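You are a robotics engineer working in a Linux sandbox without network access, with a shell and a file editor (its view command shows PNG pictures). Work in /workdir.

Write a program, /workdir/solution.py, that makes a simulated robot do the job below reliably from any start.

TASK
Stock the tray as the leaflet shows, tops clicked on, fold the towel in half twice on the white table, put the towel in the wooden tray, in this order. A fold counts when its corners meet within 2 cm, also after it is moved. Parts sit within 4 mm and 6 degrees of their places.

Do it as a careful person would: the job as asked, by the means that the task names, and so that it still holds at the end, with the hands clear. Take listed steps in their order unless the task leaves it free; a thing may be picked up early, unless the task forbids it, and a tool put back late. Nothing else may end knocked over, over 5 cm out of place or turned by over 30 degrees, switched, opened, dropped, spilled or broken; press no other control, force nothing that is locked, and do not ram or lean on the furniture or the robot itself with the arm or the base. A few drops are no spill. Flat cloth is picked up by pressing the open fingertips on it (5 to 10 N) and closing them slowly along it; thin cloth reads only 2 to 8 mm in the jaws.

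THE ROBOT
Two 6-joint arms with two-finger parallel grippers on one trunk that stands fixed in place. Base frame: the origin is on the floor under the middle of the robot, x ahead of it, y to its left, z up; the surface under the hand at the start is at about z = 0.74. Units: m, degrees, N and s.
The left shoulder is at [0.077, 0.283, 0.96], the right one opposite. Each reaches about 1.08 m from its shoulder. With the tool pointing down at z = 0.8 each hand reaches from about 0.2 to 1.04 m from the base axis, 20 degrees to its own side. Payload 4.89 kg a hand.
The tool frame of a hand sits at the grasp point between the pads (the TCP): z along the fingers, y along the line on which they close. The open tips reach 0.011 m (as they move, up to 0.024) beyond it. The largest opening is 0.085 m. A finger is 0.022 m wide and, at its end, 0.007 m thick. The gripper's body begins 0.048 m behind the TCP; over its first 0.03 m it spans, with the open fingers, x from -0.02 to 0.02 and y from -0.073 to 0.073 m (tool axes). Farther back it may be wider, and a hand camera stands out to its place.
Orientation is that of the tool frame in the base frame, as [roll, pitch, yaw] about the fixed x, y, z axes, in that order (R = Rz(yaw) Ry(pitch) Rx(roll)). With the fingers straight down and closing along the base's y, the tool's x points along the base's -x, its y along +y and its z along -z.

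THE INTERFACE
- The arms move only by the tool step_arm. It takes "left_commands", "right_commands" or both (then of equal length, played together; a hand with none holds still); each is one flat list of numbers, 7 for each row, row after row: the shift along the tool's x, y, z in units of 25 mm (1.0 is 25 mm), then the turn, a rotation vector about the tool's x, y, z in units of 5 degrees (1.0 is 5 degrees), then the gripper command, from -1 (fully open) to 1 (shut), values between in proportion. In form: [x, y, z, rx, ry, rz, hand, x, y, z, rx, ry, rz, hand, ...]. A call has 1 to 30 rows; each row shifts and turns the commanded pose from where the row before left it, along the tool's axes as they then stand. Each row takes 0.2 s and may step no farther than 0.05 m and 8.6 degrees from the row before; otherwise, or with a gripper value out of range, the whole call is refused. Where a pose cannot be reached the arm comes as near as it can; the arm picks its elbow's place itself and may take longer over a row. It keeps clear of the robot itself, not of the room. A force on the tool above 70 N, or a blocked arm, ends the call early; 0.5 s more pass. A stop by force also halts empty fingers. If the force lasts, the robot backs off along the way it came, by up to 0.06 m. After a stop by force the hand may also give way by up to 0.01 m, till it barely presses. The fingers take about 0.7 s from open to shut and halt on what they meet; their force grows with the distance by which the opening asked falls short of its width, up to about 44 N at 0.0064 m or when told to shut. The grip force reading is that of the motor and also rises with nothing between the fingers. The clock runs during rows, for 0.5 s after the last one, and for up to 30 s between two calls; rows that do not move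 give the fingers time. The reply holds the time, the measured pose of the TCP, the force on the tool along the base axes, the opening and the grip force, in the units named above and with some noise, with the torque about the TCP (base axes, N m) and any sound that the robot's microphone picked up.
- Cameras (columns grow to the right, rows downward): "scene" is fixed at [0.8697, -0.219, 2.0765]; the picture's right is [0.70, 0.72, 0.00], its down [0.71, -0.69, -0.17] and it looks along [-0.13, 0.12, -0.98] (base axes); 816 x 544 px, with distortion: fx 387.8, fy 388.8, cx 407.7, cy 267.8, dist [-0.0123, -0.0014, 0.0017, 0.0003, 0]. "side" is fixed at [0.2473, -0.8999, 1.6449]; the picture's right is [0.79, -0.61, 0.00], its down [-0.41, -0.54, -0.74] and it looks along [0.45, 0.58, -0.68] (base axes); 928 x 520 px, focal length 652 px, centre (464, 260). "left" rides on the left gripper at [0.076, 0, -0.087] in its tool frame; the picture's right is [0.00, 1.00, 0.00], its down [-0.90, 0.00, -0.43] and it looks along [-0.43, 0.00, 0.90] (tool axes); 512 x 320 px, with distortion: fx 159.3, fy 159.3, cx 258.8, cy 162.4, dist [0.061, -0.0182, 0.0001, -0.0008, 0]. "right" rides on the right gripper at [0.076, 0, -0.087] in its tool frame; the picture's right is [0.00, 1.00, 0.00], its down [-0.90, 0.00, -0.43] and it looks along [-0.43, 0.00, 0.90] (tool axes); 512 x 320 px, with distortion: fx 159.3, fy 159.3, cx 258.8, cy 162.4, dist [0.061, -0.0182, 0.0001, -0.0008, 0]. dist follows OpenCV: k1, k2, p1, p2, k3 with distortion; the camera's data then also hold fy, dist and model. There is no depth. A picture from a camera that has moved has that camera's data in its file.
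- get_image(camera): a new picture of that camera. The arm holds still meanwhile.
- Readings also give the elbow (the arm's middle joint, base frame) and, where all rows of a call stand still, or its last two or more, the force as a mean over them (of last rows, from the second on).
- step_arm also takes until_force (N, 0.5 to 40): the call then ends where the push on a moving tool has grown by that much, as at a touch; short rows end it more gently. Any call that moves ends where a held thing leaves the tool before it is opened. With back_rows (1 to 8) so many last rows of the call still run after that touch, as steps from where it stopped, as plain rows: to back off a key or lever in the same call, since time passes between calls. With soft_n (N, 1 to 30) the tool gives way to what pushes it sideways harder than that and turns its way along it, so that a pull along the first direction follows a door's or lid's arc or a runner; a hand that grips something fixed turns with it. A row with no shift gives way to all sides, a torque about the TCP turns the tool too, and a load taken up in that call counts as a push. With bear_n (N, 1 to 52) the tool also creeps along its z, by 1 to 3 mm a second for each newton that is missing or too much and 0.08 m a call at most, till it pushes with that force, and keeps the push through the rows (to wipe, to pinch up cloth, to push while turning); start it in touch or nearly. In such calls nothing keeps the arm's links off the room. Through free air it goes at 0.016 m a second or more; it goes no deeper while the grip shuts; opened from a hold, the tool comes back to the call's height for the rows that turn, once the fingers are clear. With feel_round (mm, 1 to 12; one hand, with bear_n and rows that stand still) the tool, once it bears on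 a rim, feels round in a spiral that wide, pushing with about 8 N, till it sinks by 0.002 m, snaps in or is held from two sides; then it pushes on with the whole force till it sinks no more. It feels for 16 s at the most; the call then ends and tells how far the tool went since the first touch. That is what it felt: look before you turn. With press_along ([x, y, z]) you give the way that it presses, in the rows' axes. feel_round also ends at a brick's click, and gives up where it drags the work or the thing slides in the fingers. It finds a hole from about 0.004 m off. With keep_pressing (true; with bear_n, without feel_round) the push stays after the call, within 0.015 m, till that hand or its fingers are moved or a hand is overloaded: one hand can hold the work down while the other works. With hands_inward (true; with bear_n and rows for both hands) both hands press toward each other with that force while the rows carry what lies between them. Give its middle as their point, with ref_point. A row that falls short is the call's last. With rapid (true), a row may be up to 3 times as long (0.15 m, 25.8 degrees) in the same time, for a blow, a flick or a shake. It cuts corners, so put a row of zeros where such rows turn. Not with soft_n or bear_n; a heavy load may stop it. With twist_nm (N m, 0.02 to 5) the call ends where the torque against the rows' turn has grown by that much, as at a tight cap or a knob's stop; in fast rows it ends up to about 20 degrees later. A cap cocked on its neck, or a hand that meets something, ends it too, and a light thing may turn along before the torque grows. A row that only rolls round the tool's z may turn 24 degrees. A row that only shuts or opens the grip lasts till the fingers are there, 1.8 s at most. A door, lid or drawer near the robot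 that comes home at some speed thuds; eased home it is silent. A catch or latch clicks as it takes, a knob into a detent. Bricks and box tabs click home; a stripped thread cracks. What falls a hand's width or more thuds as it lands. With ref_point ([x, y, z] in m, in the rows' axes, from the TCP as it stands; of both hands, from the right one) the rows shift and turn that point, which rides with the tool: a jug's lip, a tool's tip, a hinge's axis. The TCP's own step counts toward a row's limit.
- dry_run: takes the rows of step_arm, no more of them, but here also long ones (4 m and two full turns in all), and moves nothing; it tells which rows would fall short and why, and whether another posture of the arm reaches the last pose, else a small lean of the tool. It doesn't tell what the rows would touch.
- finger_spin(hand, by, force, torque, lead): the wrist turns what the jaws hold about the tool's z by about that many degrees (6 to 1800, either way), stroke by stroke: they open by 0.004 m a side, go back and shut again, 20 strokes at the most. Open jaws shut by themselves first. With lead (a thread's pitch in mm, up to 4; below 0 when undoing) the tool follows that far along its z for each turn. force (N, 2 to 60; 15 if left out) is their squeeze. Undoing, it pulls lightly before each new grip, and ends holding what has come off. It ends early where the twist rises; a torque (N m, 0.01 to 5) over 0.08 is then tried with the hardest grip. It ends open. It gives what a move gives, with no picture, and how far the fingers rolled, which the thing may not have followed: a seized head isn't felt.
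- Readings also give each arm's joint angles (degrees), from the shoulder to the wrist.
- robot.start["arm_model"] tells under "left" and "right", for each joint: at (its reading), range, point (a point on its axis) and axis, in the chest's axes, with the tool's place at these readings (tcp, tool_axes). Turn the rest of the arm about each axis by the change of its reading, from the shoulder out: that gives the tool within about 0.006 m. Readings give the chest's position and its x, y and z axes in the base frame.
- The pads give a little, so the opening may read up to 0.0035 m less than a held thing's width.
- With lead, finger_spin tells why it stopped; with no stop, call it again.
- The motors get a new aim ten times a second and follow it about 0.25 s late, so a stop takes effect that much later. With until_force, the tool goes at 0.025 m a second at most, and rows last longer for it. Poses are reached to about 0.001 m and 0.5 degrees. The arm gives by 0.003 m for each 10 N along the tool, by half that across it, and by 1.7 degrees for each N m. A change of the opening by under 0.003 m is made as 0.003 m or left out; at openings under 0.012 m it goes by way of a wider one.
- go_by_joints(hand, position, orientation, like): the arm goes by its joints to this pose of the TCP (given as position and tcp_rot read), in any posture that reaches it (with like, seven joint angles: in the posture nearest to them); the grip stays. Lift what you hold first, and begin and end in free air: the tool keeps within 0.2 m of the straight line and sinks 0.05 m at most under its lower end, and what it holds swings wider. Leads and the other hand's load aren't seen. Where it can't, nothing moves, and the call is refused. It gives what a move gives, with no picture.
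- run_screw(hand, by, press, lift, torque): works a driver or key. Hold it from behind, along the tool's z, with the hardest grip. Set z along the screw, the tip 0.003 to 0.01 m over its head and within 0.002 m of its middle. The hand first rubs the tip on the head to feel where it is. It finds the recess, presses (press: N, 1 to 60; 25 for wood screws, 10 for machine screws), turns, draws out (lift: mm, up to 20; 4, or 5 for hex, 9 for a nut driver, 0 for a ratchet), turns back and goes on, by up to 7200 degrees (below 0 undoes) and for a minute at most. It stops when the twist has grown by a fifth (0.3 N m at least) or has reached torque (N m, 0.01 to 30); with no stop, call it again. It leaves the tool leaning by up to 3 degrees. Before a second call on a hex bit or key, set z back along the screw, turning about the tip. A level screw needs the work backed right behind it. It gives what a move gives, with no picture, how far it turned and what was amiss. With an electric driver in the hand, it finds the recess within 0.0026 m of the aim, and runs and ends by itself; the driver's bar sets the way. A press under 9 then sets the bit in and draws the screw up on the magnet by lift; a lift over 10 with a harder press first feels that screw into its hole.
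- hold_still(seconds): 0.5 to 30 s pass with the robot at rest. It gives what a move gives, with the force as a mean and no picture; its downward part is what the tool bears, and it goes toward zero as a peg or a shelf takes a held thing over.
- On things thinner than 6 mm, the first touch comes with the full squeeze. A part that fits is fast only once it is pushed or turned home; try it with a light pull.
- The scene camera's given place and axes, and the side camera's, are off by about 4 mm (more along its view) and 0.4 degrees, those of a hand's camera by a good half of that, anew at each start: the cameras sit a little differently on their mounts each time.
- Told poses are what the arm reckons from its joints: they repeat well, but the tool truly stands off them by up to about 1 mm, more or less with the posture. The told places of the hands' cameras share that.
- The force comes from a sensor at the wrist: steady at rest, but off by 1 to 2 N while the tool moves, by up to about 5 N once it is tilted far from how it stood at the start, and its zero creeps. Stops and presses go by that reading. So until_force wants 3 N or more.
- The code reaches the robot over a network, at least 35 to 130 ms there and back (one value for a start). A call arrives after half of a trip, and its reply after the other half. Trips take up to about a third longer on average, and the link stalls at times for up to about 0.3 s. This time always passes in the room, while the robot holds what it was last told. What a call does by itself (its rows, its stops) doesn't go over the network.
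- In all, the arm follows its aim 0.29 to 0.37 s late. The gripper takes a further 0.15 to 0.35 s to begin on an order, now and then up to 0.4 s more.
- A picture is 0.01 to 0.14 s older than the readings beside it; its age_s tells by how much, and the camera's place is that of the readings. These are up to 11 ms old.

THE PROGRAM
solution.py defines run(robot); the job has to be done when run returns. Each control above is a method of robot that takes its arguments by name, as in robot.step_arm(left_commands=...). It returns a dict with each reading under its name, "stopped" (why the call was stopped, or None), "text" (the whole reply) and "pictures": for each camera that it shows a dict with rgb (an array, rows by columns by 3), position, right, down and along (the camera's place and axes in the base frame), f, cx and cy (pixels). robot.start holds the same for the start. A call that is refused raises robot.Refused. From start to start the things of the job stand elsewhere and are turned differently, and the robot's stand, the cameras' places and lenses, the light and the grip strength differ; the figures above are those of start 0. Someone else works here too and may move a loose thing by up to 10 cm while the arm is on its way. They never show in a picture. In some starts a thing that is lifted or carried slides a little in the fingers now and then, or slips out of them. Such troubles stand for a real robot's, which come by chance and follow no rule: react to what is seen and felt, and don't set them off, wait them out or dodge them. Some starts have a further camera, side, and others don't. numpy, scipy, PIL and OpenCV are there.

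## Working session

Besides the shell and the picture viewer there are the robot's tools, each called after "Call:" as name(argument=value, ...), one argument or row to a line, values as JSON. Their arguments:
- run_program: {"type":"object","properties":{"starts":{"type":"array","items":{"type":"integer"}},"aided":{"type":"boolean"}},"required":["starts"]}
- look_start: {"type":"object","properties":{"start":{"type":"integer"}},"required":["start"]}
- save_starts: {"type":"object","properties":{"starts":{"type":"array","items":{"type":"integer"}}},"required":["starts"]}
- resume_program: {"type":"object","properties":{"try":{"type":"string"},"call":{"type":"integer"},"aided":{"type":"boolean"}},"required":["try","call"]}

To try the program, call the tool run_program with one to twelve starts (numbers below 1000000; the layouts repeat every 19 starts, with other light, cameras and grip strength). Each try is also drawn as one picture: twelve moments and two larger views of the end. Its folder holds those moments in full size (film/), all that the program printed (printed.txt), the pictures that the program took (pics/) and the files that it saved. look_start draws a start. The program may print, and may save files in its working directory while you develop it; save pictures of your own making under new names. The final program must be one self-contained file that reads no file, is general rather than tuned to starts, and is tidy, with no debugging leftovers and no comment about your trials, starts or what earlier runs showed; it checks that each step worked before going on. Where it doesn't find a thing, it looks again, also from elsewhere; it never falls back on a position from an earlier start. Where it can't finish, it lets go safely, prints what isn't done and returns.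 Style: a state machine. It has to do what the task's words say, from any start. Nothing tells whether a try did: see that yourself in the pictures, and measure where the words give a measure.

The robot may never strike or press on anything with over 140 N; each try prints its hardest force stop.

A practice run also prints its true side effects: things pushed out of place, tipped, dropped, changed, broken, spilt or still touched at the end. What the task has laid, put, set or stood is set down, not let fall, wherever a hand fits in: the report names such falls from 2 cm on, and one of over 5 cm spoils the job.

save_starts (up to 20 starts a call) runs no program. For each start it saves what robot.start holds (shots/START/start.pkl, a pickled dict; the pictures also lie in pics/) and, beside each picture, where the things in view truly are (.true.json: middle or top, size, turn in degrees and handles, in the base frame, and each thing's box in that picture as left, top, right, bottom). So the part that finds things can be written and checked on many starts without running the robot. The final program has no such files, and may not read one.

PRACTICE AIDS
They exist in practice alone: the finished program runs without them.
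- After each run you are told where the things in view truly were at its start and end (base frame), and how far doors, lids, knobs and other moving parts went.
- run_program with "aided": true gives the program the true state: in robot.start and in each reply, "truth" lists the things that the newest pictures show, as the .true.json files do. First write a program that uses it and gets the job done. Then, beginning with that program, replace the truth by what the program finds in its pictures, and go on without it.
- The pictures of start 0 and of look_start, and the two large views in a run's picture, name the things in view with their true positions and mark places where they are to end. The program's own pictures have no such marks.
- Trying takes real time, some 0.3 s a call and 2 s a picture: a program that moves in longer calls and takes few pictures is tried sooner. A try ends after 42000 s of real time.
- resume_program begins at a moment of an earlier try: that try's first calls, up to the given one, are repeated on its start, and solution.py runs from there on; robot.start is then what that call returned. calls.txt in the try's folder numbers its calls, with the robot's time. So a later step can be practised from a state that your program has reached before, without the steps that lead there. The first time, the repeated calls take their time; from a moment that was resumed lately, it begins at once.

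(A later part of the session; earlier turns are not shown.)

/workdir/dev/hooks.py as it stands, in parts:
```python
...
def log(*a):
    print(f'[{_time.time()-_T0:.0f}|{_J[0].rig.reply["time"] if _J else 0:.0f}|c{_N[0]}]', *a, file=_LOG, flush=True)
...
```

Call:
run_program(
  starts=[1,3,4,5,6,7,8,9,10,12,13,14],
  aided=true,
)

```text
start 1: the program ran to its end; ended at 586 s after 323 calls; force stops 0; side effects: none; picture: runs/007_start1/film.png
truly, at the start (base frame, m): oil cruet middle [0.703, 0.537, 0.791], turned 29.0 degrees; vinegar cruet middle [0.661, 0.291, 0.791], turned 114.0 degrees; salt shaker middle [0.627, 0.528, 0.77], turned 64.0 degrees; pepper shaker middle [0.926, 0.526, 0.77], turned -91.0 degrees; pourer middle [0.669, 0.357, 0.75], turned -114.0 degrees; pourer middle [0.566, 0.343, 0.75], turned 164.0 degrees; shaker top middle [0.793, 0.456, 0.748], turned 33.0 degrees; shaker top middle [0.874, 0.35, 0.748], turned -27.0 degrees; towel middle [0.723, 0.095, 0.76], its own corners [[0.738, -0.029, 0.741], [0.795, 0.055, 0.741], [0.803, 0.218, 0.741], [0.573, 0.114, 0.742]], 29% lying open; white table top [0.884, 0.03, 0.74], turned -90.0 degrees; wooden tray top [0.685, -0.265, 0.746], turned -90.0 degrees; pourer holder middle [0.634, 0.445, 0.75], turned -90.0 degrees; wooden tray middle [0.719, -0.265, 0.753], turned -90.0 degrees
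truly, at the end (base frame, m): oil cruet middle [0.822, -0.166, 0.797], turned 42.0 degrees; vinegar cruet middle [0.822, -0.232, 0.797], turned 129.0 degrees; salt shaker middle [0.822, -0.298, 0.776], turned 75.0 degrees; pepper shaker middle [0.822, -0.364, 0.776], turned -76.0 degrees; pourer middle [0.822, -0.232, 0.862], turned -157.0 degrees; pourer middle [0.822, -0.166, 0.862], turned -172.0 degrees; shaker top middle [0.804, 0.366, 0.749], turned -15.0 degrees; shaker top middle [0.823, -0.298, 0.808], turned -13.0 degrees; towel middle [0.723, 0.095, 0.76], its own corners [[0.738, -0.029, 0.741], [0.795, 0.055, 0.741], [0.803, 0.218, 0.741], [0.573, 0.114, 0.742]], 29% lying open; white table top [0.884, 0.03, 0.74], turned -90.0 degrees; wooden tray top [0.685, -0.265, 0.746], turned -90.0 degrees; pourer holder middle [0.634, 0.445, 0.75], turned -90.0 degrees
a hand did not get where it should (stopped in row 6 (left hand): the held thing left the tool; the commanded pose is now the measured one)
no top is to be seen
no top is to be seen
no top is to be seen
no top is to be seen

start 3: the program ran to its end; ended at 518 s after 275 calls; force stops 0; side effects: none; picture: runs/007_start3/film.png
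truly, at the start (base frame, m): oil cruet middle [0.581, 0.152, 0.791], turned 176.0 degrees; vinegar cruet middle [0.51, 0.206, 0.791], turned -77.0 degrees; salt shaker middle [0.926, 0.135, 0.77], turned -90.0 degrees; pepper shaker middle [0.507, 0.385, 0.77], turned 2.0 degrees; pourer middle [0.601, 0.436, 0.75], turned 146.0 degrees; pourer middle [0.438, 0.206, 0.75], turned -179.0 degrees; shaker top middle [0.816, 0.172, 0.748], turned 141.0 degrees; shaker top middle [0.816, 0.328, 0.748], turned 159.0 degrees; towel middle [0.581, -0.039, 0.763], its own corners [[0.563, -0.152, 0.741], [0.649, -0.088, 0.741], [0.644, 0.097, 0.769], [0.516, -0.048, 0.743]], 23% lying open; white table top [0.784, -0.12, 0.74], turned -90.0 degrees; wooden tray top [0.585, -0.415, 0.746], turned -90.0 degrees; pourer holder middle [0.534, 0.295, 0.75], turned -90.0 degrees; wooden tray middle [0.619, -0.415, 0.753], turned -90.0 degrees; leaflet middle [0.91, -0.223, 0.873], turned -90.0 degrees
truly, at the end (base frame, m): oil cruet middle [0.722, -0.316, 0.797], turned -170.0 degrees; vinegar cruet middle [0.721, -0.382, 0.797], turned -62.0 degrees; salt shaker middle [0.72, -0.449, 0.776], turned -78.0 degrees; pepper shaker middle [0.722, -0.514, 0.776], turned 51.0 degrees; pourer middle [0.721, -0.382, 0.862], turned 173.0 degrees; pourer middle [0.722, -0.316, 0.862], turned 173.0 degrees; shaker top middle [0.72, -0.449, 0.807], turned 156.0 degrees; shaker top middle [0.722, -0.514, 0.807], turned 170.0 degrees; towel middle [0.581, -0.039, 0.763], its own corners [[0.563, -0.152, 0.741], [0.649, -0.088, 0.741], [0.644, 0.097, 0.769], [0.516, -0.048, 0.743]], 23% lying open; white table top [0.784, -0.12, 0.74], turned -90.0 degrees; wooden tray top [0.585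, -0.415, 0.746], turned -90.0 degrees
the pepper is not in the jaws

start 4: the program ran to its end; ended at 461 s after 260 calls; force stops 0; side effects: none; picture: runs/007_start4/film.png
truly, at the start (base frame, m): oil cruet middle [0.602, 0.477, 0.791], turned -80.0 degrees; vinegar cruet middle [0.499, 0.46, 0.791], turned 173.0 degrees; salt shaker middle [0.582, 0.262, 0.77], turned -114.0 degrees; pepper shaker middle [0.693, 0.353, 0.77], turned -42.0 degrees; pourer middle [0.856, 0.389, 0.75], turned 81.0 degrees; pourer middle [0.545, 0.171, 0.75], turned -101.0 degrees; shaker top middle [0.889, 0.303, 0.748], turned 97.0 degrees; shaker top middle [0.685, 0.443, 0.748], turned 15.0 degrees; towel middle [0.646, 0.129, 0.764], its own corners [[0.593, 0.023, 0.741], [0.687, 0.07, 0.741], [0.771, 0.226, 0.758], [0.618, 0.157, 0.778]], 24% lying open; white table top [0.784, -0.02, 0.74], turned -90.0 degrees; wooden tray top [0.585, -0.315, 0.746], turned -90.0 degrees; pourer holder middle [0.534, 0.395, 0.75], turned -90.0 degrees; wooden tray middle [0.619, -0.315, 0.753], turned -90.0 degrees; leaflet middle [0.94, -0.281, 0.873], turned -103.0 degrees
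truly, at the end (base frame, m): oil cruet middle [0.722, -0.215, 0.797], turned -65.0 degrees; vinegar cruet middle [0.722, -0.282, 0.797], turned -171.0 degrees; salt shaker middle [0.723, -0.348, 0.776], turned -99.0 degrees; pepper shaker middle [0.723, -0.414, 0.776], turned -27.0 degrees; pourer middle [0.722, -0.282, 0.862], turned 171.0 degrees; pourer middle [0.722, -0.215, 0.862], turned -168.0 degrees; shaker top middle [0.723, -0.348, 0.807], turned 116.0 degrees; shaker top middle [0.723, -0.414, 0.808], turned 34.0 degrees; towel middle [0.646, 0.129, 0.764], its own corners [[0.593, 0.023, 0.741], [0.687, 0.07, 0.741], [0.771, 0.226, 0.758], [0.618, 0.157, 0.778]], 24% lying open; white table top [0.784, -0.02, 0.74], turned -90.0 degrees; wooden tray top [0.586, -0.315, 0.746], turned -90.0 degrees; pourer holder middle [0.534, 0.395, 0.75], turned -90.0 degrees
a hand did not get where it should (stopped in row 25 (left hand): the held thing left the tool; the commanded pose is now the measured one)

start 5: the program ran to its end; ended at 570 s after 311 calls; force stops 0; side effects: none; picture: runs/007_start5/film.png
truly, at the start (base frame, m): oil cruet middle [0.769, 0.565, 0.791], turned -82.0 degrees; vinegar cruet middle [0.589, 0.377, 0.791], turned 71.0 degrees; salt shaker middle [1.025, 0.258, 0.77], turned 67.0 degrees; pepper shaker middle [0.83, 0.358, 0.77], turned -9.0 degrees; pourer middle [0.616, 0.203, 0.75], turned -146.0 degrees; pourer middle [0.616, 0.545, 0.75], turned -176.0 degrees; shaker top middle [0.928, 0.443, 0.748], turned 96.0 degrees; shaker top middle [0.717, 0.346, 0.748], turned -67.0 degrees; towel middle [0.797, 0.125, 0.761], its own corners [[0.777, 0.0, 0.741], [0.854, 0.068, 0.741],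 [0.861, 0.256, 0.769], [0.767, 0.119, 0.749]], 23% lying open; white table top [0.884, 0.03, 0.74], turned -90.0 degrees; wooden tray top [0.685, -0.265, 0.746], turned -90.0 degrees; pourer holder middle [0.634, 0.445, 0.75], turned -90.0 degrees; wooden tray middle [0.719, -0.265, 0.753], turned -90.0 degrees
truly, at the end (base frame, m): oil cruet middle [0.822, -0.166, 0.797], turned -67.0 degrees; vinegar cruet middle [0.821, -0.232, 0.797], turned 89.0 degrees; salt shaker middle [0.823, -0.298, 0.776], turned 80.0 degrees; pepper shaker middle [0.822, -0.365, 0.776], turned 6.0 degrees; pourer middle [0.822, -0.166, 0.862], turned -170.0 degrees; pourer middle [0.821, -0.232, 0.862], turned 154.0 degrees; shaker top middle [0.822, -0.365, 0.807], turned 114.0 degrees; shaker top middle [0.823, -0.298, 0.808], turned -52.0 degrees; towel middle [0.797, 0.125, 0.761], its own corners [[0.777, 0.0, 0.741], [0.854, 0.068, 0.741], [0.861, 0.256, 0.769], [0.767, 0.119, 0.749]], 23% lying open; white table top [0.884, 0.03, 0.74], turned -90.0 degrees; wooden tray top [0.686, -0.265, 0.746], turned -90.0 degrees
no clear way for the left hand
a hand did not get where it should (stopped in row 13 (left hand): the held thing left the tool; the commanded pose is now the measured one)
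a hand did not get where it should (stopped in row 5 (right hand): the held thing left the tool; the commanded pose is now the measured one)

start 6: the program ran to its end; ended at 419 s after 243 calls; force stops 0; side effects: none; picture: runs/007_start6/film.png
truly, at the start (base frame, m): oil cruet middle [0.574, 0.272, 0.791], turned -102.0 degrees; vinegar cruet middle [0.763, 0.309, 0.791], turned 92.0 degrees; salt shaker middle [0.575, 0.487, 0.77], turned -1.0 degrees; pepper shaker middle [0.941, 0.271, 0.77], turned 33.0 degrees; pourer middle [0.668, 0.205, 0.75], turned -151.0 degrees; pourer middle [0.79, 0.415, 0.75], turned -155.0 degrees; shaker top middle [0.668, 0.468, 0.748], turned -33.0 degrees; shaker top middle [1.018, 0.38, 0.748], turned -110.0 degrees; towel middle [0.771, 0.072, 0.762], its own corners [[0.727, -0.026, 0.741], [0.808, 0.024, 0.741], [0.819, 0.199, 0.778], [0.642, 0.089, 0.763]], 22% lying open; white table top [0.884, -0.02, 0.74], turned -90.0 degrees; wooden tray top [0.685, -0.315, 0.746], turned -90.0 degrees; wooden tray middle [0.719, -0.315, 0.753], turned -90.0 degrees; pourer holder middle [0.634, 0.395, 0.75], turned -90.0 degrees; leaflet middle [1.007, -0.29, 0.873], turned -84.0 degrees
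truly, at the end (base frame, m): oil cruet middle [0.822, -0.216, 0.797], turned -87.0 degrees; vinegar cruet middle [0.821, -0.283, 0.797], turned 107.0 degrees; salt shaker middle [0.822, -0.348, 0.776], turned 16.0 degrees; pepper shaker middle [0.605, -0.091, 0.77], turned 31.0 degrees; pourer middle [0.822, -0.216, 0.862], turned -169.0 degrees; pourer middle [0.821, -0.283, 0.862], turned -138.0 degrees; shaker top middle [0.668, 0.468, 0.748], turned -33.0 degrees; shaker top middle [1.018, 0.38, 0.748], turned -110.0 degrees; towel middle [0.771, 0.072, 0.762], its own corners [[0.727, -0.026, 0.741], [0.808, 0.024, 0.741], [0.819, 0.199, 0.778], [0.642, 0.089, 0.763]], 22% lying open; white table top [0.884, -0.02, 0.74], turned -90.0 degrees; wooden tray top [0.685, -0.315, 0.746], turned -90.0 degrees; wooden tray middle [0.719, -0.315, 0.753], turned -90.0 degrees; pourer holder middle [0.634, 0.395, 0.75], turned -90.0 degrees
the salt is not where it was
the pepper is not where it was
the pepper is not where it was
the pepper is not where it was
the pepper is not where it was

start 7: the program ran to its end; ended at 489 s after 269 calls; force stops 0; side effects: none; picture: runs/007_start7/film.png
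truly, at the start (base frame, m): oil cruet middle [0.682, 0.476, 0.791], turned -171.0 degrees; vinegar cruet middle [1.092, 0.124, 0.791], turned -23.0 degrees; salt shaker middle [0.679, 0.099, 0.77], turned -128.0 degrees; pepper shaker middle [0.924, 0.233, 0.77], turned -47.0 degrees; pourer middle [0.633, 0.27, 0.75], turned -118.0 degrees; pourer middle [0.767, 0.473, 0.75], turned -166.0 degrees; shaker top middle [0.748, 0.265, 0.748], turned 127.0 degrees; shaker top middle [0.915, 0.335, 0.748], turned 39.0 degrees; towel middle [0.791, 0.012, 0.762], its own corners [[0.776, -0.121, 0.741], [0.851, -0.051, 0.741], [0.875, 0.16, 0.741], [0.653, 0.069, 0.794]], 31% lying open; white table top [0.934, -0.07, 0.74], turned -90.0 degrees; wooden tray top [0.735, -0.365, 0.746], turned -90.0 degrees; pourer holder middle [0.684, 0.345, 0.75], turned -90.0 degrees; wooden tray middle [0.769, -0.365, 0.753], turned -90.0 degrees
truly, at the end (base frame, m): oil cruet middle [0.872, -0.266, 0.797], turned -156.0 degrees; vinegar cruet middle [0.871, -0.331, 0.797], turned -9.0 degrees; salt shaker middle [0.872, -0.399, 0.776], turned 170.0 degrees; pepper shaker middle [0.872, -0.464, 0.776], turned -28.0 degrees; pourer middle [0.872, -0.266, 0.862], turned -171.0 degrees; pourer middle [0.871, -0.331, 0.862], turned -80.0 degrees; shaker top middle [0.871, -0.399, 0.808], turned 142.0 degrees; shaker top middle [0.872, -0.464, 0.807], turned 54.0 degrees; towel middle [0.83, -0.275, 0.783], its own corners [[0.858, -0.169, 0.741], [0.803, -0.111, 0.75], [0.812, -0.301, 0.751], [0.936, -0.321, 0.741]], 21% lying open; white table top [0.934, -0.07, 0.74], turned -90.0 degrees; wooden tray top [0.736, -0.365, 0.746], turned -90.0 degrees
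a hand did not get where it should (stopped in row 7 (left hand): the held thing left the tool; the commanded pose is now the measured one)

start 8: the program ran to its end; ended at 458 s after 262 calls; force stops 0; side effects: none; picture: runs/007_start8/film.png
truly, at the start (base frame, m): oil cruet middle [0.45, 0.249, 0.791], turned 31.0 degrees; vinegar cruet middle [0.613, 0.311, 0.791], turned -50.0 degrees; salt shaker middle [0.883, 0.236, 0.77], turned -88.0 degrees; pepper shaker middle [0.693, 0.323, 0.77], turned 93.0 degrees; pourer middle [0.456, 0.448, 0.75], turned 47.0 degrees; pourer middle [0.512, 0.279, 0.75], turned -173.0 degrees; shaker top middle [0.484, 0.517, 0.748], turned 43.0 degrees; shaker top middle [0.771, 0.418, 0.748], turned -160.0 degrees; towel middle [0.607, 0.068, 0.764], its own corners [[0.552, -0.048, 0.745], [0.65, -0.006, 0.741], [0.713, 0.191, 0.741], [0.573, 0.106, 0.773]], 25% lying open; white table top [0.734, -0.02, 0.74], turned -90.0 degrees; wooden tray top [0.535, -0.315, 0.746], turned -90.0 degrees; pourer holder middle [0.484, 0.395, 0.75], turned -90.0 degrees; wooden tray middle [0.569, -0.315, 0.753], turned -90.0 degrees; leaflet middle [0.911, -0.157, 0.873], turned -85.0 degrees
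truly, at the end (base frame, m): oil cruet middle [0.672, -0.215, 0.797], turned 45.0 degrees; vinegar cruet middle [0.671, -0.282, 0.797], turned -35.0 degrees; salt shaker middle [0.671, -0.349, 0.776], turned -73.0 degrees; pepper shaker middle [0.671, -0.413, 0.776], turned 109.0 degrees; pourer middle [0.671, -0.282, 0.862], turned -171.0 degrees; pourer middle [0.672, -0.215, 0.862], turned -169.0 degrees; shaker top middle [0.671, -0.413, 0.807], turned 63.0 degrees; shaker top middle [0.671, -0.349, 0.807], turned -143.0 degrees; towel middle [0.607, 0.068, 0.764], its own corners [[0.552, -0.048, 0.745], [0.65, -0.006, 0.741], [0.713, 0.191, 0.741], [0.573, 0.106, 0.773]], 25% lying open; white table top [0.734, -0.02, 0.74], turned -90.0 degrees; wooden tray top [0.535, -0.315, 0.746], turned -90.0 degrees; pourer holder middle [0.484, 0.395, 0.75], turned -90.0 degrees
a hand did not get where it should (None)

start 9: the program ran to its end; ended at 581 s after 324 calls; force stops 0; side effects: none; picture: runs/007_start9/film.png
truly, at the start (base frame, m): oil cruet middle [0.83, 0.337, 0.791], turned 92.0 degrees; vinegar cruet middle [0.681, 0.472, 0.791], turned 63.0 degrees; salt shaker middle [0.602, 0.474, 0.77], turned -18.0 degrees; pepper shaker middle [0.757, 0.24, 0.77], turned -92.0 degrees; pourer middle [0.646, 0.274, 0.75], turned -176.0 degrees; pourer middle [0.596, 0.224, 0.75], turned 155.0 degrees; shaker top middle [0.931, 0.206, 0.748], turned 152.0 degrees; shaker top middle [0.855, 0.427, 0.748], turned 78.0 degrees; towel middle [0.761, 0.097, 0.762], its own corners [[0.732, -0.023, 0.768], [0.805, 0.029, 0.741], [0.865, 0.2, 0.741], [0.629, 0.193, 0.742]], 28% lying open; white table top [0.884, -0.07, 0.74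], turned -90.0 degrees; wooden tray top [0.685, -0.365, 0.746], turned -90.0 degrees; pourer holder middle [0.634, 0.345, 0.75], turned -90.0 degrees; wooden tray middle [0.719, -0.365, 0.753], turned -90.0 degrees
truly, at the end (base frame, m): oil cruet middle [0.821, -0.266, 0.797], turned 107.0 degrees; vinegar cruet middle [0.821, -0.333, 0.797], turned 78.0 degrees; salt shaker middle [0.821, -0.399, 0.776], turned -3.0 degrees; pepper shaker middle [0.822, -0.464, 0.776], turned -79.0 degrees; pourer middle [0.821, -0.333, 0.862], turned 9.0 degrees; pourer middle [0.821, -0.266, 0.862], turned 169.0 degrees; shaker top middle [0.821, -0.399, 0.807], turned 168.0 degrees; shaker top middle [0.822, -0.464, 0.807], turned 91.0 degrees; towel middle [0.761, 0.097, 0.762], its own corners [[0.732, -0.023, 0.768], [0.805, 0.029, 0.741], [0.865, 0.2, 0.741], [0.629, 0.193, 0.742]], 28% lying open; white table top [0.884, -0.07, 0.74], turned -90.0 degrees; wooden tray top [0.685, -0.365, 0.746], turned -90.0 degrees
the pourer is not where it was
the pepper is not where it was
the pepper is not where it was
the pepper is not where it was

start 10: the program ran to its end; ended at 210 s after 142 calls; force stops 0; side effects: none; picture: runs/007_start10/film.png
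truly, at the start (base frame, m): oil cruet middle [0.626, 0.198, 0.791], turned 176.0 degrees; vinegar cruet middle [0.517, 0.104, 0.791], turned 28.0 degrees; salt shaker middle [0.861, 0.315, 0.77], turned -46.0 degrees; pepper shaker middle [0.732, 0.32, 0.77], turned -33.0 degrees; pourer middle [0.658, 0.321, 0.75], turned -26.0 degrees; pourer middle [0.741, 0.415, 0.75], turned 47.0 degrees; shaker top middle [0.555, 0.463, 0.748], turned 138.0 degrees; shaker top middle [0.819, 0.433, 0.748], turned 63.0 degrees; towel middle [0.712, 0.02, 0.761], its own corners [[0.675, -0.102, 0.741], [0.77, -0.051, 0.741], [0.819, 0.143, 0.761], [0.648, 0.066, 0.774]], 27% lying open; white table top [0.834, -0.07, 0.74], turned -90.0 degrees; wooden tray top [0.635, -0.365, 0.746], turned -90.0 degrees; pourer holder middle [0.584, 0.345, 0.75], turned -90.0 degrees; wooden tray middle [0.669, -0.365, 0.753], turned -90.0 degrees
truly, at the end (base frame, m): oil cruet middle [0.771, -0.265, 0.797], turned -170.0 degrees; vinegar cruet middle [0.771, -0.331, 0.797], turned 43.0 degrees; salt shaker middle [0.861, 0.315, 0.77], turned -46.0 degrees; pepper shaker middle [0.732, 0.32, 0.77], turned -33.0 degrees; pourer middle [0.658, 0.321, 0.75], turned -26.0 degrees; pourer middle [0.741, 0.415, 0.75], turned 47.0 degrees; shaker top middle [0.555, 0.463, 0.748], turned 138.0 degrees; shaker top middle [0.819, 0.433, 0.748], turned 63.0 degrees; towel middle [0.712, 0.02, 0.761], its own corners [[0.675, -0.102, 0.741], [0.77, -0.051, 0.741], [0.819, 0.143, 0.761], [0.648, 0.066, 0.774]], 27% lying open; white table top [0.834, -0.07, 0.74], turned -90.0 degrees; wooden tray top [0.635, -0.365, 0.746], turned -90.0 degrees; pourer holder middle [0.584, 0.345, 0.75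], turned -90.0 degrees
the left hand has no room to take the pourer
the left hand has no room to take the pourer
the left hand has no room to take the pourer
the left hand has no room to take the pourer
the left hand has no room to take the pourer

start 12: the program ran to its end; ended at 181 s after 138 calls; force stops 0; side effects: none; picture: runs/007_start12/film.png
truly, at the start (base frame, m): oil cruet middle [0.489, 0.054, 0.791], turned -68.0 degrees; vinegar cruet middle [0.69, 0.225, 0.791], turned 166.0 degrees; salt shaker middle [0.631, 0.333, 0.77], turned 21.0 degrees; pepper shaker middle [0.495, 0.217, 0.77], turned -127.0 degrees; pourer middle [0.467, 0.309, 0.75], turned -150.0 degrees; pourer middle [0.781, 0.265, 0.75], turned 140.0 degrees; shaker top middle [0.846, 0.372, 0.748], turned -134.0 degrees; shaker top middle [0.493, 0.387, 0.748], turned 7.0 degrees; towel middle [0.635, -0.045, 0.762], its own corners [[0.573, -0.157, 0.741], [0.661, -0.163, 0.744], [0.748, 0.086, 0.761], [0.543, 0.052, 0.742]], 28% lying open; white table top [0.784, -0.12, 0.74], turned -90.0 degrees; wooden tray top [0.585, -0.415, 0.746], turned -90.0 degrees; pourer holder middle [0.534, 0.295, 0.75], turned -90.0 degrees; wooden tray middle [0.619, -0.415, 0.753], turned -90.0 degrees; leaflet middle [0.925, -0.245, 0.873], turned -87.0 degrees
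truly, at the end (base frame, m): oil cruet middle [0.649, 0.041, 0.762], turned -87.0 degrees; vinegar cruet middle [0.69, 0.225, 0.791], turned 166.0 degrees; salt shaker middle [0.631, 0.333, 0.77], turned 21.0 degrees; pepper shaker middle [0.495, 0.217, 0.77], turned -127.0 degrees; pourer middle [0.467, 0.309, 0.75], turned -150.0 degrees; pourer middle [0.781, 0.265, 0.75], turned 140.0 degrees; shaker top middle [0.846, 0.372, 0.748], turned -134.0 degrees; shaker top middle [0.493, 0.387, 0.748], turned 7.0 degrees; towel middle [0.649, -0.044, 0.756], its own corners [[0.573, -0.158, 0.741], [0.661, -0.166, 0.744], [0.792, 0.092, 0.741], [0.529, 0.017, 0.742]], 34% lying open; white table top [0.784, -0.12, 0.74], turned -90.0 degrees; wooden tray top [0.585, -0.415, 0.746], turned -90.0 degrees; pourer holder middle [0.534, 0.295, 0.75], turned -90.0 degrees; leaflet middle [0.925, -0.245, 0.873], turned -87.0 degrees
a hand did not get where it should (stopped in row 8 (right hand): the held thing left the tool; the commanded pose is now the measured one)
no oil is to be seen
no oil is to be seen
no oil is to be seen
no oil is to be seen

start 13: the program ran to its end; ended at 453 s after 249 calls; force stops 0; side effects: none; picture: runs/007_start13/film.png
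truly, at the start (base frame, m): oil cruet middle [0.64, 0.241, 0.791], turned -150.0 degrees; vinegar cruet middle [0.511, 0.408, 0.791], turned -176.0 degrees; salt shaker middle [0.524, 0.155, 0.77], turned -132.0 degrees; pepper shaker middle [0.557, 0.476, 0.77], turned -7.0 degrees; pourer middle [0.741, 0.31, 0.75], turned -28.0 degrees; pourer middle [0.495, 0.269, 0.75], turned 141.0 degrees; shaker top middle [0.822, 0.216, 0.748], turned 176.0 degrees; shaker top middle [0.886, 0.333, 0.748], turned -61.0 degrees; towel middle [0.724, 0.015, 0.761], its own corners [[0.698, -0.106, 0.741], [0.778, -0.045, 0.741], [0.828, 0.138, 0.741], [0.634, 0.072, 0.759]], 27% lying open; white table top [0.834, -0.07, 0.74], turned -90.0 degrees; wooden tray top [0.635, -0.365, 0.746], turned -90.0 degrees; pourer holder middle [0.584, 0.345, 0.75], turned -90.0 degrees; wooden tray middle [0.669, -0.365, 0.753], turned -90.0 degrees
truly, at the end (base frame, m): oil cruet middle [0.772, -0.266, 0.797], turned -135.0 degrees; vinegar cruet middle [0.773, -0.333, 0.797], turned -161.0 degrees; salt shaker middle [0.773, -0.398, 0.776], turned -117.0 degrees; pepper shaker middle [0.772, -0.464, 0.776], turned 8.0 degrees; pourer middle [0.773, -0.333, 0.862], turned 171.0 degrees; pourer middle [0.772, -0.266, 0.862], turned -171.0 degrees; shaker top middle [0.773, -0.398, 0.807], turned -167.0 degrees; shaker top middle [0.772, -0.464, 0.807], turned -44.0 degrees; towel middle [0.724, 0.015, 0.761], its own corners [[0.698, -0.106, 0.741], [0.778, -0.045, 0.741], [0.828, 0.138, 0.741], [0.634, 0.072, 0.759]], 27% lying open; white table top [0.834, -0.07, 0.74], turned -90.0 degrees; wooden tray top [0.636, -0.365, 0.746], turned -90.0 degrees

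start 14: the program ran to its end; ended at 465 s after 253 calls; force stops 0; side effects: none; picture: runs/007_start14/film.png
truly, at the start (base frame, m): oil cruet middle [0.578, 0.383, 0.791], turned -61.0 degrees; vinegar cruet middle [0.54, 0.062, 0.791], turned -174.0 degrees; salt shaker middle [0.746, 0.232, 0.77], turned 151.0 degrees; pepper shaker middle [0.833, 0.41, 0.77], turned -59.0 degrees; pourer middle [0.867, 0.216, 0.75], turned 96.0 degrees; pourer middle [0.57, 0.231, 0.75], turned -74.0 degrees; shaker top middle [0.913, 0.309, 0.748], turned 172.0 degrees; shaker top middle [0.758, 0.402, 0.748], turned -119.0 degrees; towel middle [0.726, -0.041, 0.76], its own corners [[0.702, -0.166, 0.741], [0.782, -0.143, 0.746], [0.804, 0.112, 0.764], [0.62, -0.024, 0.76]], 27% lying open; white table top [0.834, -0.12, 0.74], turned -90.0 degrees; wooden tray top [0.635, -0.415, 0.746], turned -90.0 degrees; pourer holder middle [0.584, 0.295, 0.75], turned -90.0 degrees
truly, at the end (base frame, m): oil cruet middle [0.771, -0.317, 0.797], turned -46.0 degrees; vinegar cruet middle [0.771, -0.382, 0.797], turned -159.0 degrees; salt shaker middle [0.772, -0.448, 0.776], turned 170.0 degrees; pepper shaker middle [0.772, -0.514, 0.776], turned -39.0 degrees; pourer middle [0.771, -0.317, 0.862], turned 169.0 degrees; pourer middle [0.771, -0.382, 0.862], turned -173.0 degrees; shaker top middle [0.772, -0.448, 0.807], turned -173.0 degrees; shaker top middle [0.772, -0.514, 0.807], turned -109.0 degrees; towel middle [0.726, -0.041, 0.76], its own corners [[0.702, -0.166, 0.741], [0.782, -0.143, 0.746], [0.804, 0.112, 0.764], [0.62, -0.024, 0.76]], 27% lying open; white table top [0.834, -0.12, 0.74], turned -90.0 degrees; wooden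 tray top [0.635, -0.415, 0.746], turned -90.0 degrees
truly, parts that move: door lever turns from 0 (shut) to 40 (open) degrees: -0 at the start, -0 to -0 on the way, -0 at the end
the top is not where it was
```

```bash
cd /workdir; for s in 1 4 5 7 12; do echo == $s; grep -B7 -A3 "held thing left the tool" runs/007_start$s/log.txt | grep -v TROUBLE | cut -c1-190 | sed 's/stopped in row/STOP row/' | cut -c1-170; done 2>&1 | head -110
```

```text
== 1
[951|429|c222]     step_arm 3  L [792.7, 457.1, 797.4] F[-0.1, -0.4, 0.0] w60.8 
[955|430|c223]     step_arm 8 {'until_force': 6} L [792.5, 457.0, 764.4] F[-0.2, -0.2, 0.3] w60.8 
[961|433|c224]     step_arm 1  L [792.5, 456.9, 764.4] F[-0.3, -0.3, 0.4] w41.7 
[962|435|c225]     view 62 left
[962|435|c225]   in_hand top d [-7.8, -0.0, -1.8] tilt 12.0 score 0.25 held err [0.5, -1.1, -0.5] tilt 0 seen err [9.7, 1.3, 1.1] tilt 0
[962|435|c225] STATE hand_over [('top', 3)]
[973|435|c226]     step_arm 16  R [359.8, -499.5, 1149.2] F[-0.4, 0.0, -0.1] w61.2 
[978|439|c227]     step_arm 23  L [765.1, 377.4, 864.5] F[-0.3, 0.1, -0.1] w1.6 ['STOP row 6 (left hand): the held thing left the tool; the commanded pose is now the meas
[978|441|c227] STATE recover [('top', 3)]
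[978|441|c227] STATE survey [('top', 3)]
[982|441|c228]     step_arm 5  L [701.1, 489.4, 960.3] F[0.1, -0.7, -0.1] w85.0 
== 4
[387|185|c105]     step_arm 3  L [865.5, 386.6, 802.9] F[0.6, -0.5, -0.2] w40.0 
[391|187|c106]     step_arm 9 {'until_force': 6} L [865.3, 385.4, 766.0] F[0.3, -0.1, -0.4] w40.0 
[394|189|c107]     step_arm 1  L [865.3, 385.4, 766.1] F[0.2, -0.3, -0.3] w22.7 
[394|190|c108]     view 35 left
[394|190|c108]   in_hand pourer d [-12.7, -0.0, 14.8] tilt 6.3 score 0.39 held err [0.3, 0.9, 0.3] tilt 94 seen err [10.9, -6.1, -11.6] tilt 94
[394|190|c108] STATE hand_over [('pourer', 1)]
[403|190|c109]     step_arm 13  R [366.3, -501.0, 1148.5] F[0.4, 0.9, -0.4] w22.7 
[416|194|c110]     step_arm 25  L [482.9, -87.1, 790.5] F[0.7, 1.0, -0.6] w0.0 ['STOP row 25 (left hand): the held thing left the tool; the commanded pose is now the meas
[416|199|c110] STATE recover [('pourer', 1)]
[416|199|c110] STATE survey [('pourer', 1)]
[423|199|c111]     step_arm 15  L [563.8, 442.0, 959.7] F[0.7, 0.3, -1.0] w85.1 
== 5
[450|211|c116]     step_arm 10  L [619.1, 555.7, 803.1] F[-0.5, -0.1, -0.4] w40.0 
[455|214|c117]     step_arm 9 {'until_force': 6} L [620.1, 554.8, 766.1] F[-0.3, 0.0, 0.2] w40.0 
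[458|217|c118]     step_arm 1  L [620.1, 554.8, 766.1] F[-0.3, -0.1, 0.4] w22.4 
[458|218|c119]     view 44 left
[458|218|c119]   in_hand pourer d [5.4, 0.0, -1.4] tilt 8.3 score 0.50 held err [0.8, 1.2, 0.3] tilt 94 seen err [-1.2, -3.8, 5.5] tilt 94
[458|218|c119] STATE hand_over [('pourer', 1)]
[468|218|c120]     step_arm 15  R [366.7, -500.7, 1150.6] F[0.0, 0.4, 0.2] w22.9 
[476|222|c121]     step_arm 21  L [610.0, 200.6, 805.4] F[-0.6, -0.4, 0.0] w0.0 ['STOP row 13 (left hand): the held thing left the tool; the commanded pose is now the mea
[476|225|c121] STATE recover [('pourer', 1)]
[476|225|c121] STATE survey [('pourer', 1)]
[483|225|c122]     step_arm 13  L [684.7, 490.3, 959.2] F[-0.8, -0.8, -0.4] w84.8 
--
[567|275|c153]   examine right pourer True [599.4, -25.0, 752.1] dir -74 score 0.61 err [-0.2, 0.2, 0.3] tilt 94
[571|275|c154]     step_arm 7  R [613.2, -70.6, 803.3] F[1.0, 1.5, 0.4] w24.7 
[575|277|c155]     step_arm 9 {'until_force': 6} R [612.4, -70.0, 767.0] F[1.0, 1.5, 0.9] w24.7 
[578|280|c156]     step_arm 1  R [612.5, -70.0, 767.0] F[0.7, 1.4, 0.9] w7.3 
[579|281|c157]     view 58 right
[579|281|c157]   in_hand pourer d [-5.1, 0.0, 9.7] tilt -2.7 score 0.80 held err [-0.6, 0.1, 0.3] tilt 94 seen err [-1.5, 3.1, -9.0] tilt 94
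[579|281|c157] STATE fit [('pourer', 1)]
[584|281|c158]     step_arm 25  R [617.6, -74.2, 886.9] F[0.8, 1.2, 0.3] w0.0 ['STOP row 5 (right hand): the held thing left the tool; the commanded pose is now the measu
[584|283|c158] STATE recover [('pourer', 1)]
[584|283|c158] STATE survey [('pourer', 1)]
[589|283|c159]     step_arm 9  L [684.3, 489.2, 960.0] F[-1.1, 0.0, -0.2] w85.3 
== 7
[438|210|c116]     step_arm 3  L [775.0, 465.7, 802.7] F[0.4, -0.7, 0.4] w39.5 
[442|211|c117]     step_arm 9 {'until_force': 6} L [775.6, 464.1, 768.7] F[0.1, -0.3, 0.5] w39.5 
[444|214|c118]     step_arm 1  L [775.6, 464.1, 768.6] F[0.4, -0.1, 0.7] w22.5 
[445|215|c119]     view 40 left
[445|215|c119]   in_hand pourer d [-0.7, -0.0, 3.4] tilt 9.7 score 0.60 held err [0.2, -0.3, 0.3] tilt 94 seen err [0.3, -0.3, 1.2] tilt 94
[445|215|c119] STATE hand_over [('pourer', 1)]
[455|215|c120]     step_arm 14  R [367.3, -499.9, 1151.1] F[0.2, 0.0, -0.1] w23.2 
[460|219|c121]     step_arm 24  L [748.7, 331.0, 848.3] F[0.2, 0.3, 0.0] w0.0 ['STOP row 7 (left hand): the held thing left the tool; the commanded pose is now the measur
[460|221|c121] STATE recover [('pourer', 1)]
[460|221|c121] STATE survey [('pourer', 1)]
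[466|221|c122]     step_arm 10  L [734.6, 388.9, 960.2] F[-0.2, -0.6, 0.2] w85.3 
== 12
[96|45|c28]   examine right oil True [487.5, 53.8, 740.0] dir 0 score 0.71 err [-1.5, -0.2, 0.0] tilt 0
[99|45|c29]     step_arm 3  R [488.0, 53.3, 882.6] F[-0.4, 0.1, -0.6] w57.1 
[106|47|c30]     step_arm 17 {'until_force': 6} R [487.8, 53.4, 806.9] F[0.1, -0.8, -0.5] w57.1 
[111|51|c31]     step_arm 1  R [487.8, 53.3, 807.0] F[0.1, -0.6, -0.7] w42.0 
[112|53|c32]     view 17 right
[112|53|c32]   in_hand oil d [5.3, -0.0, -4.4] tilt 0.3 score 0.61 held err [-0.2, -0.3, -0.0] tilt 0 seen err [-1.4, -5.1, 4.4] tilt 0
[112|53|c32] STATE fit [('oil', 0)]
[121|53|c33]     step_arm 19  R [558.6, -59.4, 906.5] F[-1.2, -0.8, -0.3] w0.0 ['heard: thud', 'STOP row 8 (right hand): the held thing left the tool; the commanded pose 
[121|56|c33] STATE recover [('oil', 0)]
[121|56|c33] STATE survey [('oil', 0)]
[127|56|c34]     step_arm 9  L [583.1, 339.8, 960.1] F[-0.5, 0.2, 0.4] w85.3 
```

```bash
cd /workdir && for s in 1 3 4 5 6 7 8 9 10 12 13 14; do echo "== $s: $(grep in_hand runs/007_start$s/log.txt | python -c "
import sys,re
for l in sys.stdin:
    m=re.search(r'c(\d+)\].*in_hand (\w+).*held err \[(.*?)\] tilt (\d+)',l)
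    if not m: continue
    e=[float(x) for x in m[3].split(',')]; t=int(m[4])
    if max(map(abs,e))>2.2 or t not in (0,1,93,94,95): print('c'+m[1],m[2],e,t,end='; ')
")"; done; grep -h "bear_n" -A1 runs/007_start{3,4,8}/log.txt | cut -c1-130 | grep -v '^--' | head -50
```

```text
== 1: c29 oil [0.8, -0.5, 2.5] 0; c97 pourer [-0.4, 0.6, -0.3] 2; c124 pourer [-0.8, 0.9, 0.4] 2; c136 salt [2.5, 0.6, 0.0] 0; c194 top [-0.6, 0.1, -7.4] 0; 
== 3: c97 pourer [1.1, -0.0, 1.4] 2; c126 pourer [1.2, -0.5, 1.1] 2; 
== 4: c69 vinegar [-0.6, 1.8, 5.4] 0; c81 pourer [3.5, -0.3, 0.3] 94; c84 pourer [2.8, -0.3, 0.2] 94; c188 pepper [-0.2, 1.1, 4.6] 0; c203 top [1.4, -0.5, -2.6] 0; 
== 5: c201 salt [-1.3, 0.3, 2.4] 0; 
== 6: c97 pourer [-0.6, -0.6, 0.6] 2; c124 pourer [0.1, -0.2, -0.2] 2; 
== 7: c157 pourer [0.0, -0.3, 0.3] 2; c187 pepper [-0.8, 0.0, 6.5] 0; c198 pepper [-0.1, -0.4, 5.6] 1; c225 top [-0.2, -0.6, -5.8] 1; 
== 8: c156 salt [-2.3, -0.6, 0.1] 0; 
== 9: c99 pourer [0.6, 0.7, 1.0] 2; c163 salt [-0.3, -0.1, 4.0] 0; 
== 10: 
== 12: 
== 13: 
== 14: c84 pourer [0.3, -0.9, 0.5] 2; c111 pourer [-0.7, 0.2, -0.3] 2; 
[397|180|c101]     step_arm 12 {'bear_n': 20} R [703.5, -316.0, 883.1] F[1.7, -1.3, 19.2] w7.5 
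[400|183|c102]     step_arm 1  R [703.5, -316.0, 883.1] F[1.4, -1.3, 19.1] w7.5 
[409|184|c103]     step_arm 12 {'bear_n': 35} R [703.5, -316.0, 880.8] F[1.4, -0.8, 32.9] w7.5 ['heard: snap']
[412|187|c104]     step_arm 1  R [703.5, -316.0, 880.8] F[1.6, -0.6, 32.7] w7.5 
[535|243|c130]     step_arm 12 {'bear_n': 20} R [702.3, -382.0, 882.7] F[1.0, -1.5, 19.7] w7.5 
[538|246|c131]     step_arm 1  R [702.3, -382.0, 882.7] F[0.9, -1.7, 19.4] w7.5 
[548|247|c132]     step_arm 12 {'bear_n': 35} R [702.2, -382.0, 881.2] F[1.0, -2.3, 33.9] w7.5 ['heard: snap']
[551|250|c133]     step_arm 1  R [702.1, -382.0, 881.2] F[0.9, -2.2, 32.5] w7.5 
[991|442|c237]     step_arm 12 {'bear_n': 20} R [722.3, -448.5, 821.8] F[-2.5, 1.0, 17.5] w42.2 
[995|445|c238]     step_arm 1  R [722.3, -448.5, 821.8] F[-2.1, 0.7, 17.6] w42.2 
[1010|446|c239]     step_arm 12 {'bear_n': 35} R [722.1, -448.4, 818.5] F[-6.2, 2.3, 35.1] w42.2 ['heard: snap']
[1015|449|c240]     step_arm 1  R [722.2, -448.4, 818.5] F[-5.4, 1.9, 34.3] w42.2 
[1162|505|c269]     step_arm 12 {'bear_n': 20} R [722.1, -513.4, 820.4] F[-1.1, 1.5, 20.1] w41.1 ['heard: snap']
[1166|508|c270]     step_arm 1  R [722.2, -513.5, 820.4] F[-1.0, 1.4, 20.4] w41.1 
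[370|175|c100]     step_arm 12 {'bear_n': 20} R [702.5, -214.0, 880.6] F[-0.8, -1.3, 19.6] w7.0 ['heard: snap']
[373|178|c101]     step_arm 1  R [702.6, -214.0, 880.6] F[-1.2, -1.4, 20.0] w7.0 
[507|239|c136]     step_arm 12 {'bear_n': 20} R [702.7, -281.5, 882.9] F[-1.6, -0.6, 19.2] w7.0 
[510|242|c137]     step_arm 1  R [702.7, -281.5, 882.9] F[-1.4, -0.9, 19.5] w7.0 
[520|243|c138]     step_arm 12 {'bear_n': 35} R [702.8, -281.3, 880.3] F[-1.9, -1.3, 35.6] w7.7 ['heard: snap']
[523|246|c139]     step_arm 1  R [702.8, -281.3, 880.2] F[-1.4, -1.4, 35.0] w7.7 
[873|387|c219]     step_arm 12 {'bear_n': 20} R [721.0, -347.3, 824.3] F[-5.4, 0.0, 19.3] w41.3 
[877|390|c220]     step_arm 1  R [721.0, -347.3, 824.3] F[-4.9, 0.0, 19.2] w41.3 
[890|391|c221]     step_arm 12 {'bear_n': 35} R [720.7, -347.2, 818.7] F[-8.3, 0.2, 34.9] w41.3 ['heard: snap']
[894|394|c222]     step_arm 1  R [720.7, -347.2, 818.7] F[-8.3, 0.5, 34.8] w41.3 
[1023|441|c250]     step_arm 12 {'bear_n': 20} R [721.9, -413.2, 824.0] F[-2.1, 0.3, 21.2] w41.6 
[1027|444|c251]     step_arm 1  R [721.9, -413.2, 824.0] F[-2.4, 0.6, 21.1] w41.6 
[1043|445|c252]     step_arm 12 {'bear_n': 35} R [722.3, -413.3, 818.8] F[-4.5, 1.7, 35.0] w41.6 
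[1046|448|c253]     step_arm 1  R [722.3, -413.4, 818.6] F[-4.0, 1.7, 34.5] w41.6 
[1059|449|c254]     step_arm 12 {'bear_n': 50} R [722.5, -413.2, 817.6] F[-7.8, -0.2, 50.8] w41.6 
[1063|452|c255]     step_arm 1  R [722.6, -413.2, 817.6] F[-7.4, -0.4, 51.0] w41.6 
[374|174|c101]     step_arm 12 {'bear_n': 20} R [653.0, -214.9, 881.9] F[0.7, -1.3, 18.8] w7.2 
[378|177|c102]     step_arm 1  R [653.1, -214.9, 881.9] F[1.0, -1.3, 18.8] w7.2 
[388|178|c103]     step_arm 12 {'bear_n': 35} R [652.6, -214.9, 880.3] F[1.8, -0.6, 37.0] w7.7 ['heard: snap']
[390|181|c104]     step_arm 1  R [652.6, -214.9, 880.3] F[3.4, -0.8, 35.4] w7.7 
[530|246|c145]     step_arm 12 {'bear_n': 20} R [651.6, -281.2, 880.9] F[1.8, -1.5, 18.8] w7.2 ['heard: snap']
[532|249|c146]     step_arm 1  R [651.6, -281.2, 880.9] F[0.5, -1.3, 19.4] w7.2 
[864|396|c227]     step_arm 12 {'bear_n': 20} R [670.0, -348.3, 822.2] F[-3.9, -1.6, 18.8] w41.5 ['heard: snap']
[866|400|c228]     step_arm 1  R [670.0, -348.3, 822.1] F[-3.5, -1.3, 18.9] w41.5 
[985|446|c256]     step_arm 12 {'bear_n': 20} R [670.7, -413.3, 820.9] F[-4.1, 0.6, 18.8] w41.3 ['heard: snap']
[988|449|c257]     step_arm 1  R [670.8, -413.3, 820.8] F[-3.8, 0.3, 18.7] w41.3 
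```

```bash
cd /workdir && for s in 1 3 4 5 6 7 8 9 13 14; do echo "== $s"; python - $s <<'EOF'
import sys,re
out=[];cur=None
for l in open(f'/workdir/runs/007_start{sys.argv[1]}/log.txt'):
    m=re.search(r"STATE (\w+) \[\('(\w+)', (\d)",l)
    if m:
        if m[1]=='fit' and m[2] in('pourer','top'): cur=[m[2]+m[3]]; out.append(cur)
        elif m[1]=='choose': cur=None
    if cur is None: continue
    if 'lower' in l: cur.append('lower '+l.split()[-1])
    m=re.search(r"bear_n': (\d+)} R \[.*?, .*?, (.*?)\] F(\[.*?\])",l)
    if m: cur.append(f'{m[1]}N z{m[2]} {m[3]}')
    if 'heard' in l: cur.append(re.search(r'heard: \w+',l)[0][7:].upper())
    m=re.search(r"in_hand.*held err (\[.*?\]) tilt (\d+)",l)
    if m: cur.append(m[1])
    m=re.search(r"examine.*score ([\d.]+) err (.*) tilt",l)
    if m: cur.append('ex '+m[1]+m[2])
for c in out: print(' ',*c)
EOF
done
```

```text
== 1
  pourer0 [-0.4, 0.6, -0.3] lower 1.5 20N z881.8 [-1.6, 0.3, 19.6] SNAP
  pourer1 [-0.8, 0.9, 0.4] lower 1.5 20N z882.1 [-0.1, 0.0, 19.4] SNAP
  top2 [-0.2, 0.5, 0.5] lower 2.4 20N z820.6 [-3.9, 0.7, 19.0] 35N z819.2 [-5.2, -1.1, 33.9] 50N z818.8 [-6.7, -1.4, 49.5] ex 0.78[-0.9, 0.9, -2.5]
== 3
  pourer0 [1.1, -0.0, 1.4] lower 2.3 20N z883.1 [1.7, -1.3, 19.2] 35N z880.8 [1.4, -0.8, 32.9] SNAP
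  pourer1 [1.2, -0.5, 1.1] lower 2.1 20N z882.7 [1.0, -1.5, 19.7] 35N z881.2 [1.0, -2.3, 33.9] SNAP
  top2 [0.2, 0.3, -0.5] lower 2.4 20N z821.8 [-2.5, 1.0, 17.5] 35N z818.5 [-6.2, 2.3, 35.1] SNAP ex 0.79[0.4, 0.4, -1.5]
  top3 [0.0, 0.3, 0.1] lower 2.5 20N z820.4 [-1.1, 1.5, 20.1] SNAP ex 0.79[-0.1, 0.0, -1.5]
== 4
  pourer0 [-0.2, 0.7, -0.4] lower 1.0 20N z880.6 [-0.8, -1.3, 19.6] SNAP
  pourer1 [-1.1, 1.3, 1.5] lower 10.5 20N z882.9 [-1.6, -0.6, 19.2] 35N z880.3 [-1.9, -1.3, 35.6] SNAP
  top2 [0.3, 1.1, -0.4] lower 2.2 20N z824.3 [-5.4, 0.0, 19.3] 35N z818.7 [-8.3, 0.2, 34.9] SNAP ex 0.79[-0.4, 0.7, -1.5]
  top3 [-0.2, 0.6, -0.6] lower 2.3 20N z824.0 [-2.1, 0.3, 21.2] 35N z818.8 [-4.5, 1.7, 35.0] 50N z817.6 [-7.8, -0.2, 50.8] ex 0.79[-0.1, 0.4, -2.5]
== 5
  pourer0 [-0.4, 0.6, 0.6] lower 9.6 20N z882.2 [-2.9, 0.1, 19.0] SNAP
  pourer1 ex 0.47[-1.2, 0.2, 0.0] ex 0.53[-0.2, -0.8, -0.7]
  pourer1 [-0.7, 0.1, 0.1] lower 1.5 20N z882.1 [-2.5, 0.4, 18.9] SNAP
  top2 [0.1, 0.9, -0.1] lower 2.3 20N z821.5 [-5.7, 0.1, 17.9] 35N z817.9 [-9.0, -0.1, 35.8] 50N z817.8 [-7.0, 0.6, 49.3] ex 0.79[0.1, 0.1, -2.5]
  top3 [0.3, 1.0, 0.3] lower 2.5 20N z820.8 [-3.6, -1.8, 18.8] SNAP ex 0.80[-0.3, 0.7, -1.5]
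== 6
  pourer0 [-0.6, -0.6, 0.6] lower 2.2 20N z881.9 [-0.5, -0.5, 20.8] SNAP
  pourer1 [0.1, -0.2, -0.2] lower 2.0 20N z881.7 [-0.6, 0.0, 20.9] SNAP
== 7
  pourer0 [-0.1, -1.0, -0.2] lower 1.4 20N z881.8 [-0.9, 0.7, 20.8] SNAP
  pourer1 [0.0, -0.3, 0.3] lower 1.5 20N z881.7 [0.6, -0.6, 19.0] SNAP
  top2 [-0.2, -0.6, -5.8] lower -1.9 20N z819.6 [-3.7, -0.6, 19.8] 35N z819.3 [-7.9, -0.3, 34.8] 50N z818.7 [-7.9, -0.9, 48.7] ex 0.77[-0.2, -1.1, -2.5]
  top3 [0.1, -1.1, -0.6] lower 2.4 20N z822.6 [-2.4, -0.2, 18.4] SNAP ex 0.78[-1.0, -0.8, -1.5]
== 8
  pourer0 [-0.8, 0.5, -0.6] lower 1.0 20N z881.9 [0.7, -1.3, 18.8] 35N z880.3 [1.8, -0.6, 37.0] SNAP
  pourer1 [-0.5, 0.3, -0.4] lower 1.3 20N z880.9 [1.8, -1.5, 18.8] SNAP
  top2 [-0.6, 0.6, 0.2] lower 2.3 20N z822.2 [-3.9, -1.6, 18.8] SNAP ex 0.77[-0.5, 1.1, -1.5]
  top3 [-0.3, 0.8, 0.1] lower 2.5 20N z820.9 [-4.1, 0.6, 18.8] SNAP ex 0.78[-1.0, 0.2, -1.5]
== 9
  pourer0 [0.6, 0.7, 1.0] lower 10.9 20N z882.7 [5.4, -3.1, 19.5] 35N z881.0 [3.9, -4.4, 35.8] SNAP
  pourer1 [-0.0, -0.6, 0.6] lower 2.0 20N z882.4 [5.9, -2.7, 20.0] 35N z880.9 [5.3, -3.2, 33.6] SNAP
  top2 [-0.4, -0.7, 0.3] lower 2.5 20N z820.5 [-2.4, 0.7, 19.9] SNAP ex 0.80[0.2, -0.0, -1.5]
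  top3 [-0.2, 0.1, 0.6] lower 2.3 20N z820.5 [-1.6, -0.2, 19.9] SNAP ex 0.80[-0.8, -0.2, -1.5]
== 13
  pourer0 [0.1, 0.4, 0.5] lower 2.1 20N z882.1 [-1.6, -1.7, 20.3] SNAP
  pourer1 [-0.4, -0.6, 0.8] lower 10.3 20N z883.3 [-1.2, -0.4, 19.8] 35N z880.7 [-1.8, -1.0, 35.5] SNAP
  top2 [0.4, -0.7, 0.1] lower 2.6 20N z822.1 [-3.0, 1.4, 20.0] 35N z818.6 [-9.6, 0.7, 35.6] SNAP ex 0.77[-0.2, -0.4, -1.5]
  top3 [-0.5, -0.2, -0.2] lower 2.4 20N z819.8 [-4.3, 0.7, 17.5] SNAP ex 0.77[0.2, -0.0, -1.5]
== 14
  pourer0 [0.3, -0.9, 0.5] lower 1.7 20N z881.4 [1.9, 1.3, 19.3] SNAP
  pourer1 [-0.7, 0.2, -0.3] lower 1.3 20N z881.4 [0.9, 1.1, 21.4] SNAP
  top2 [0.4, 0.1, -0.2] lower 2.2 20N z819.8 [-5.5, -2.1, 17.2] SNAP ex 0.82[0.0, -0.8, -1.5]
  top3 [0.2, -0.8, -0.2] lower 2.2 20N z820.2 [-4.2, 0.7, 18.1] 35N z818.3 [-7.8, 1.1, 33.5] SNAP ex 0.82[-0.2, -1.1, -1.5]
```

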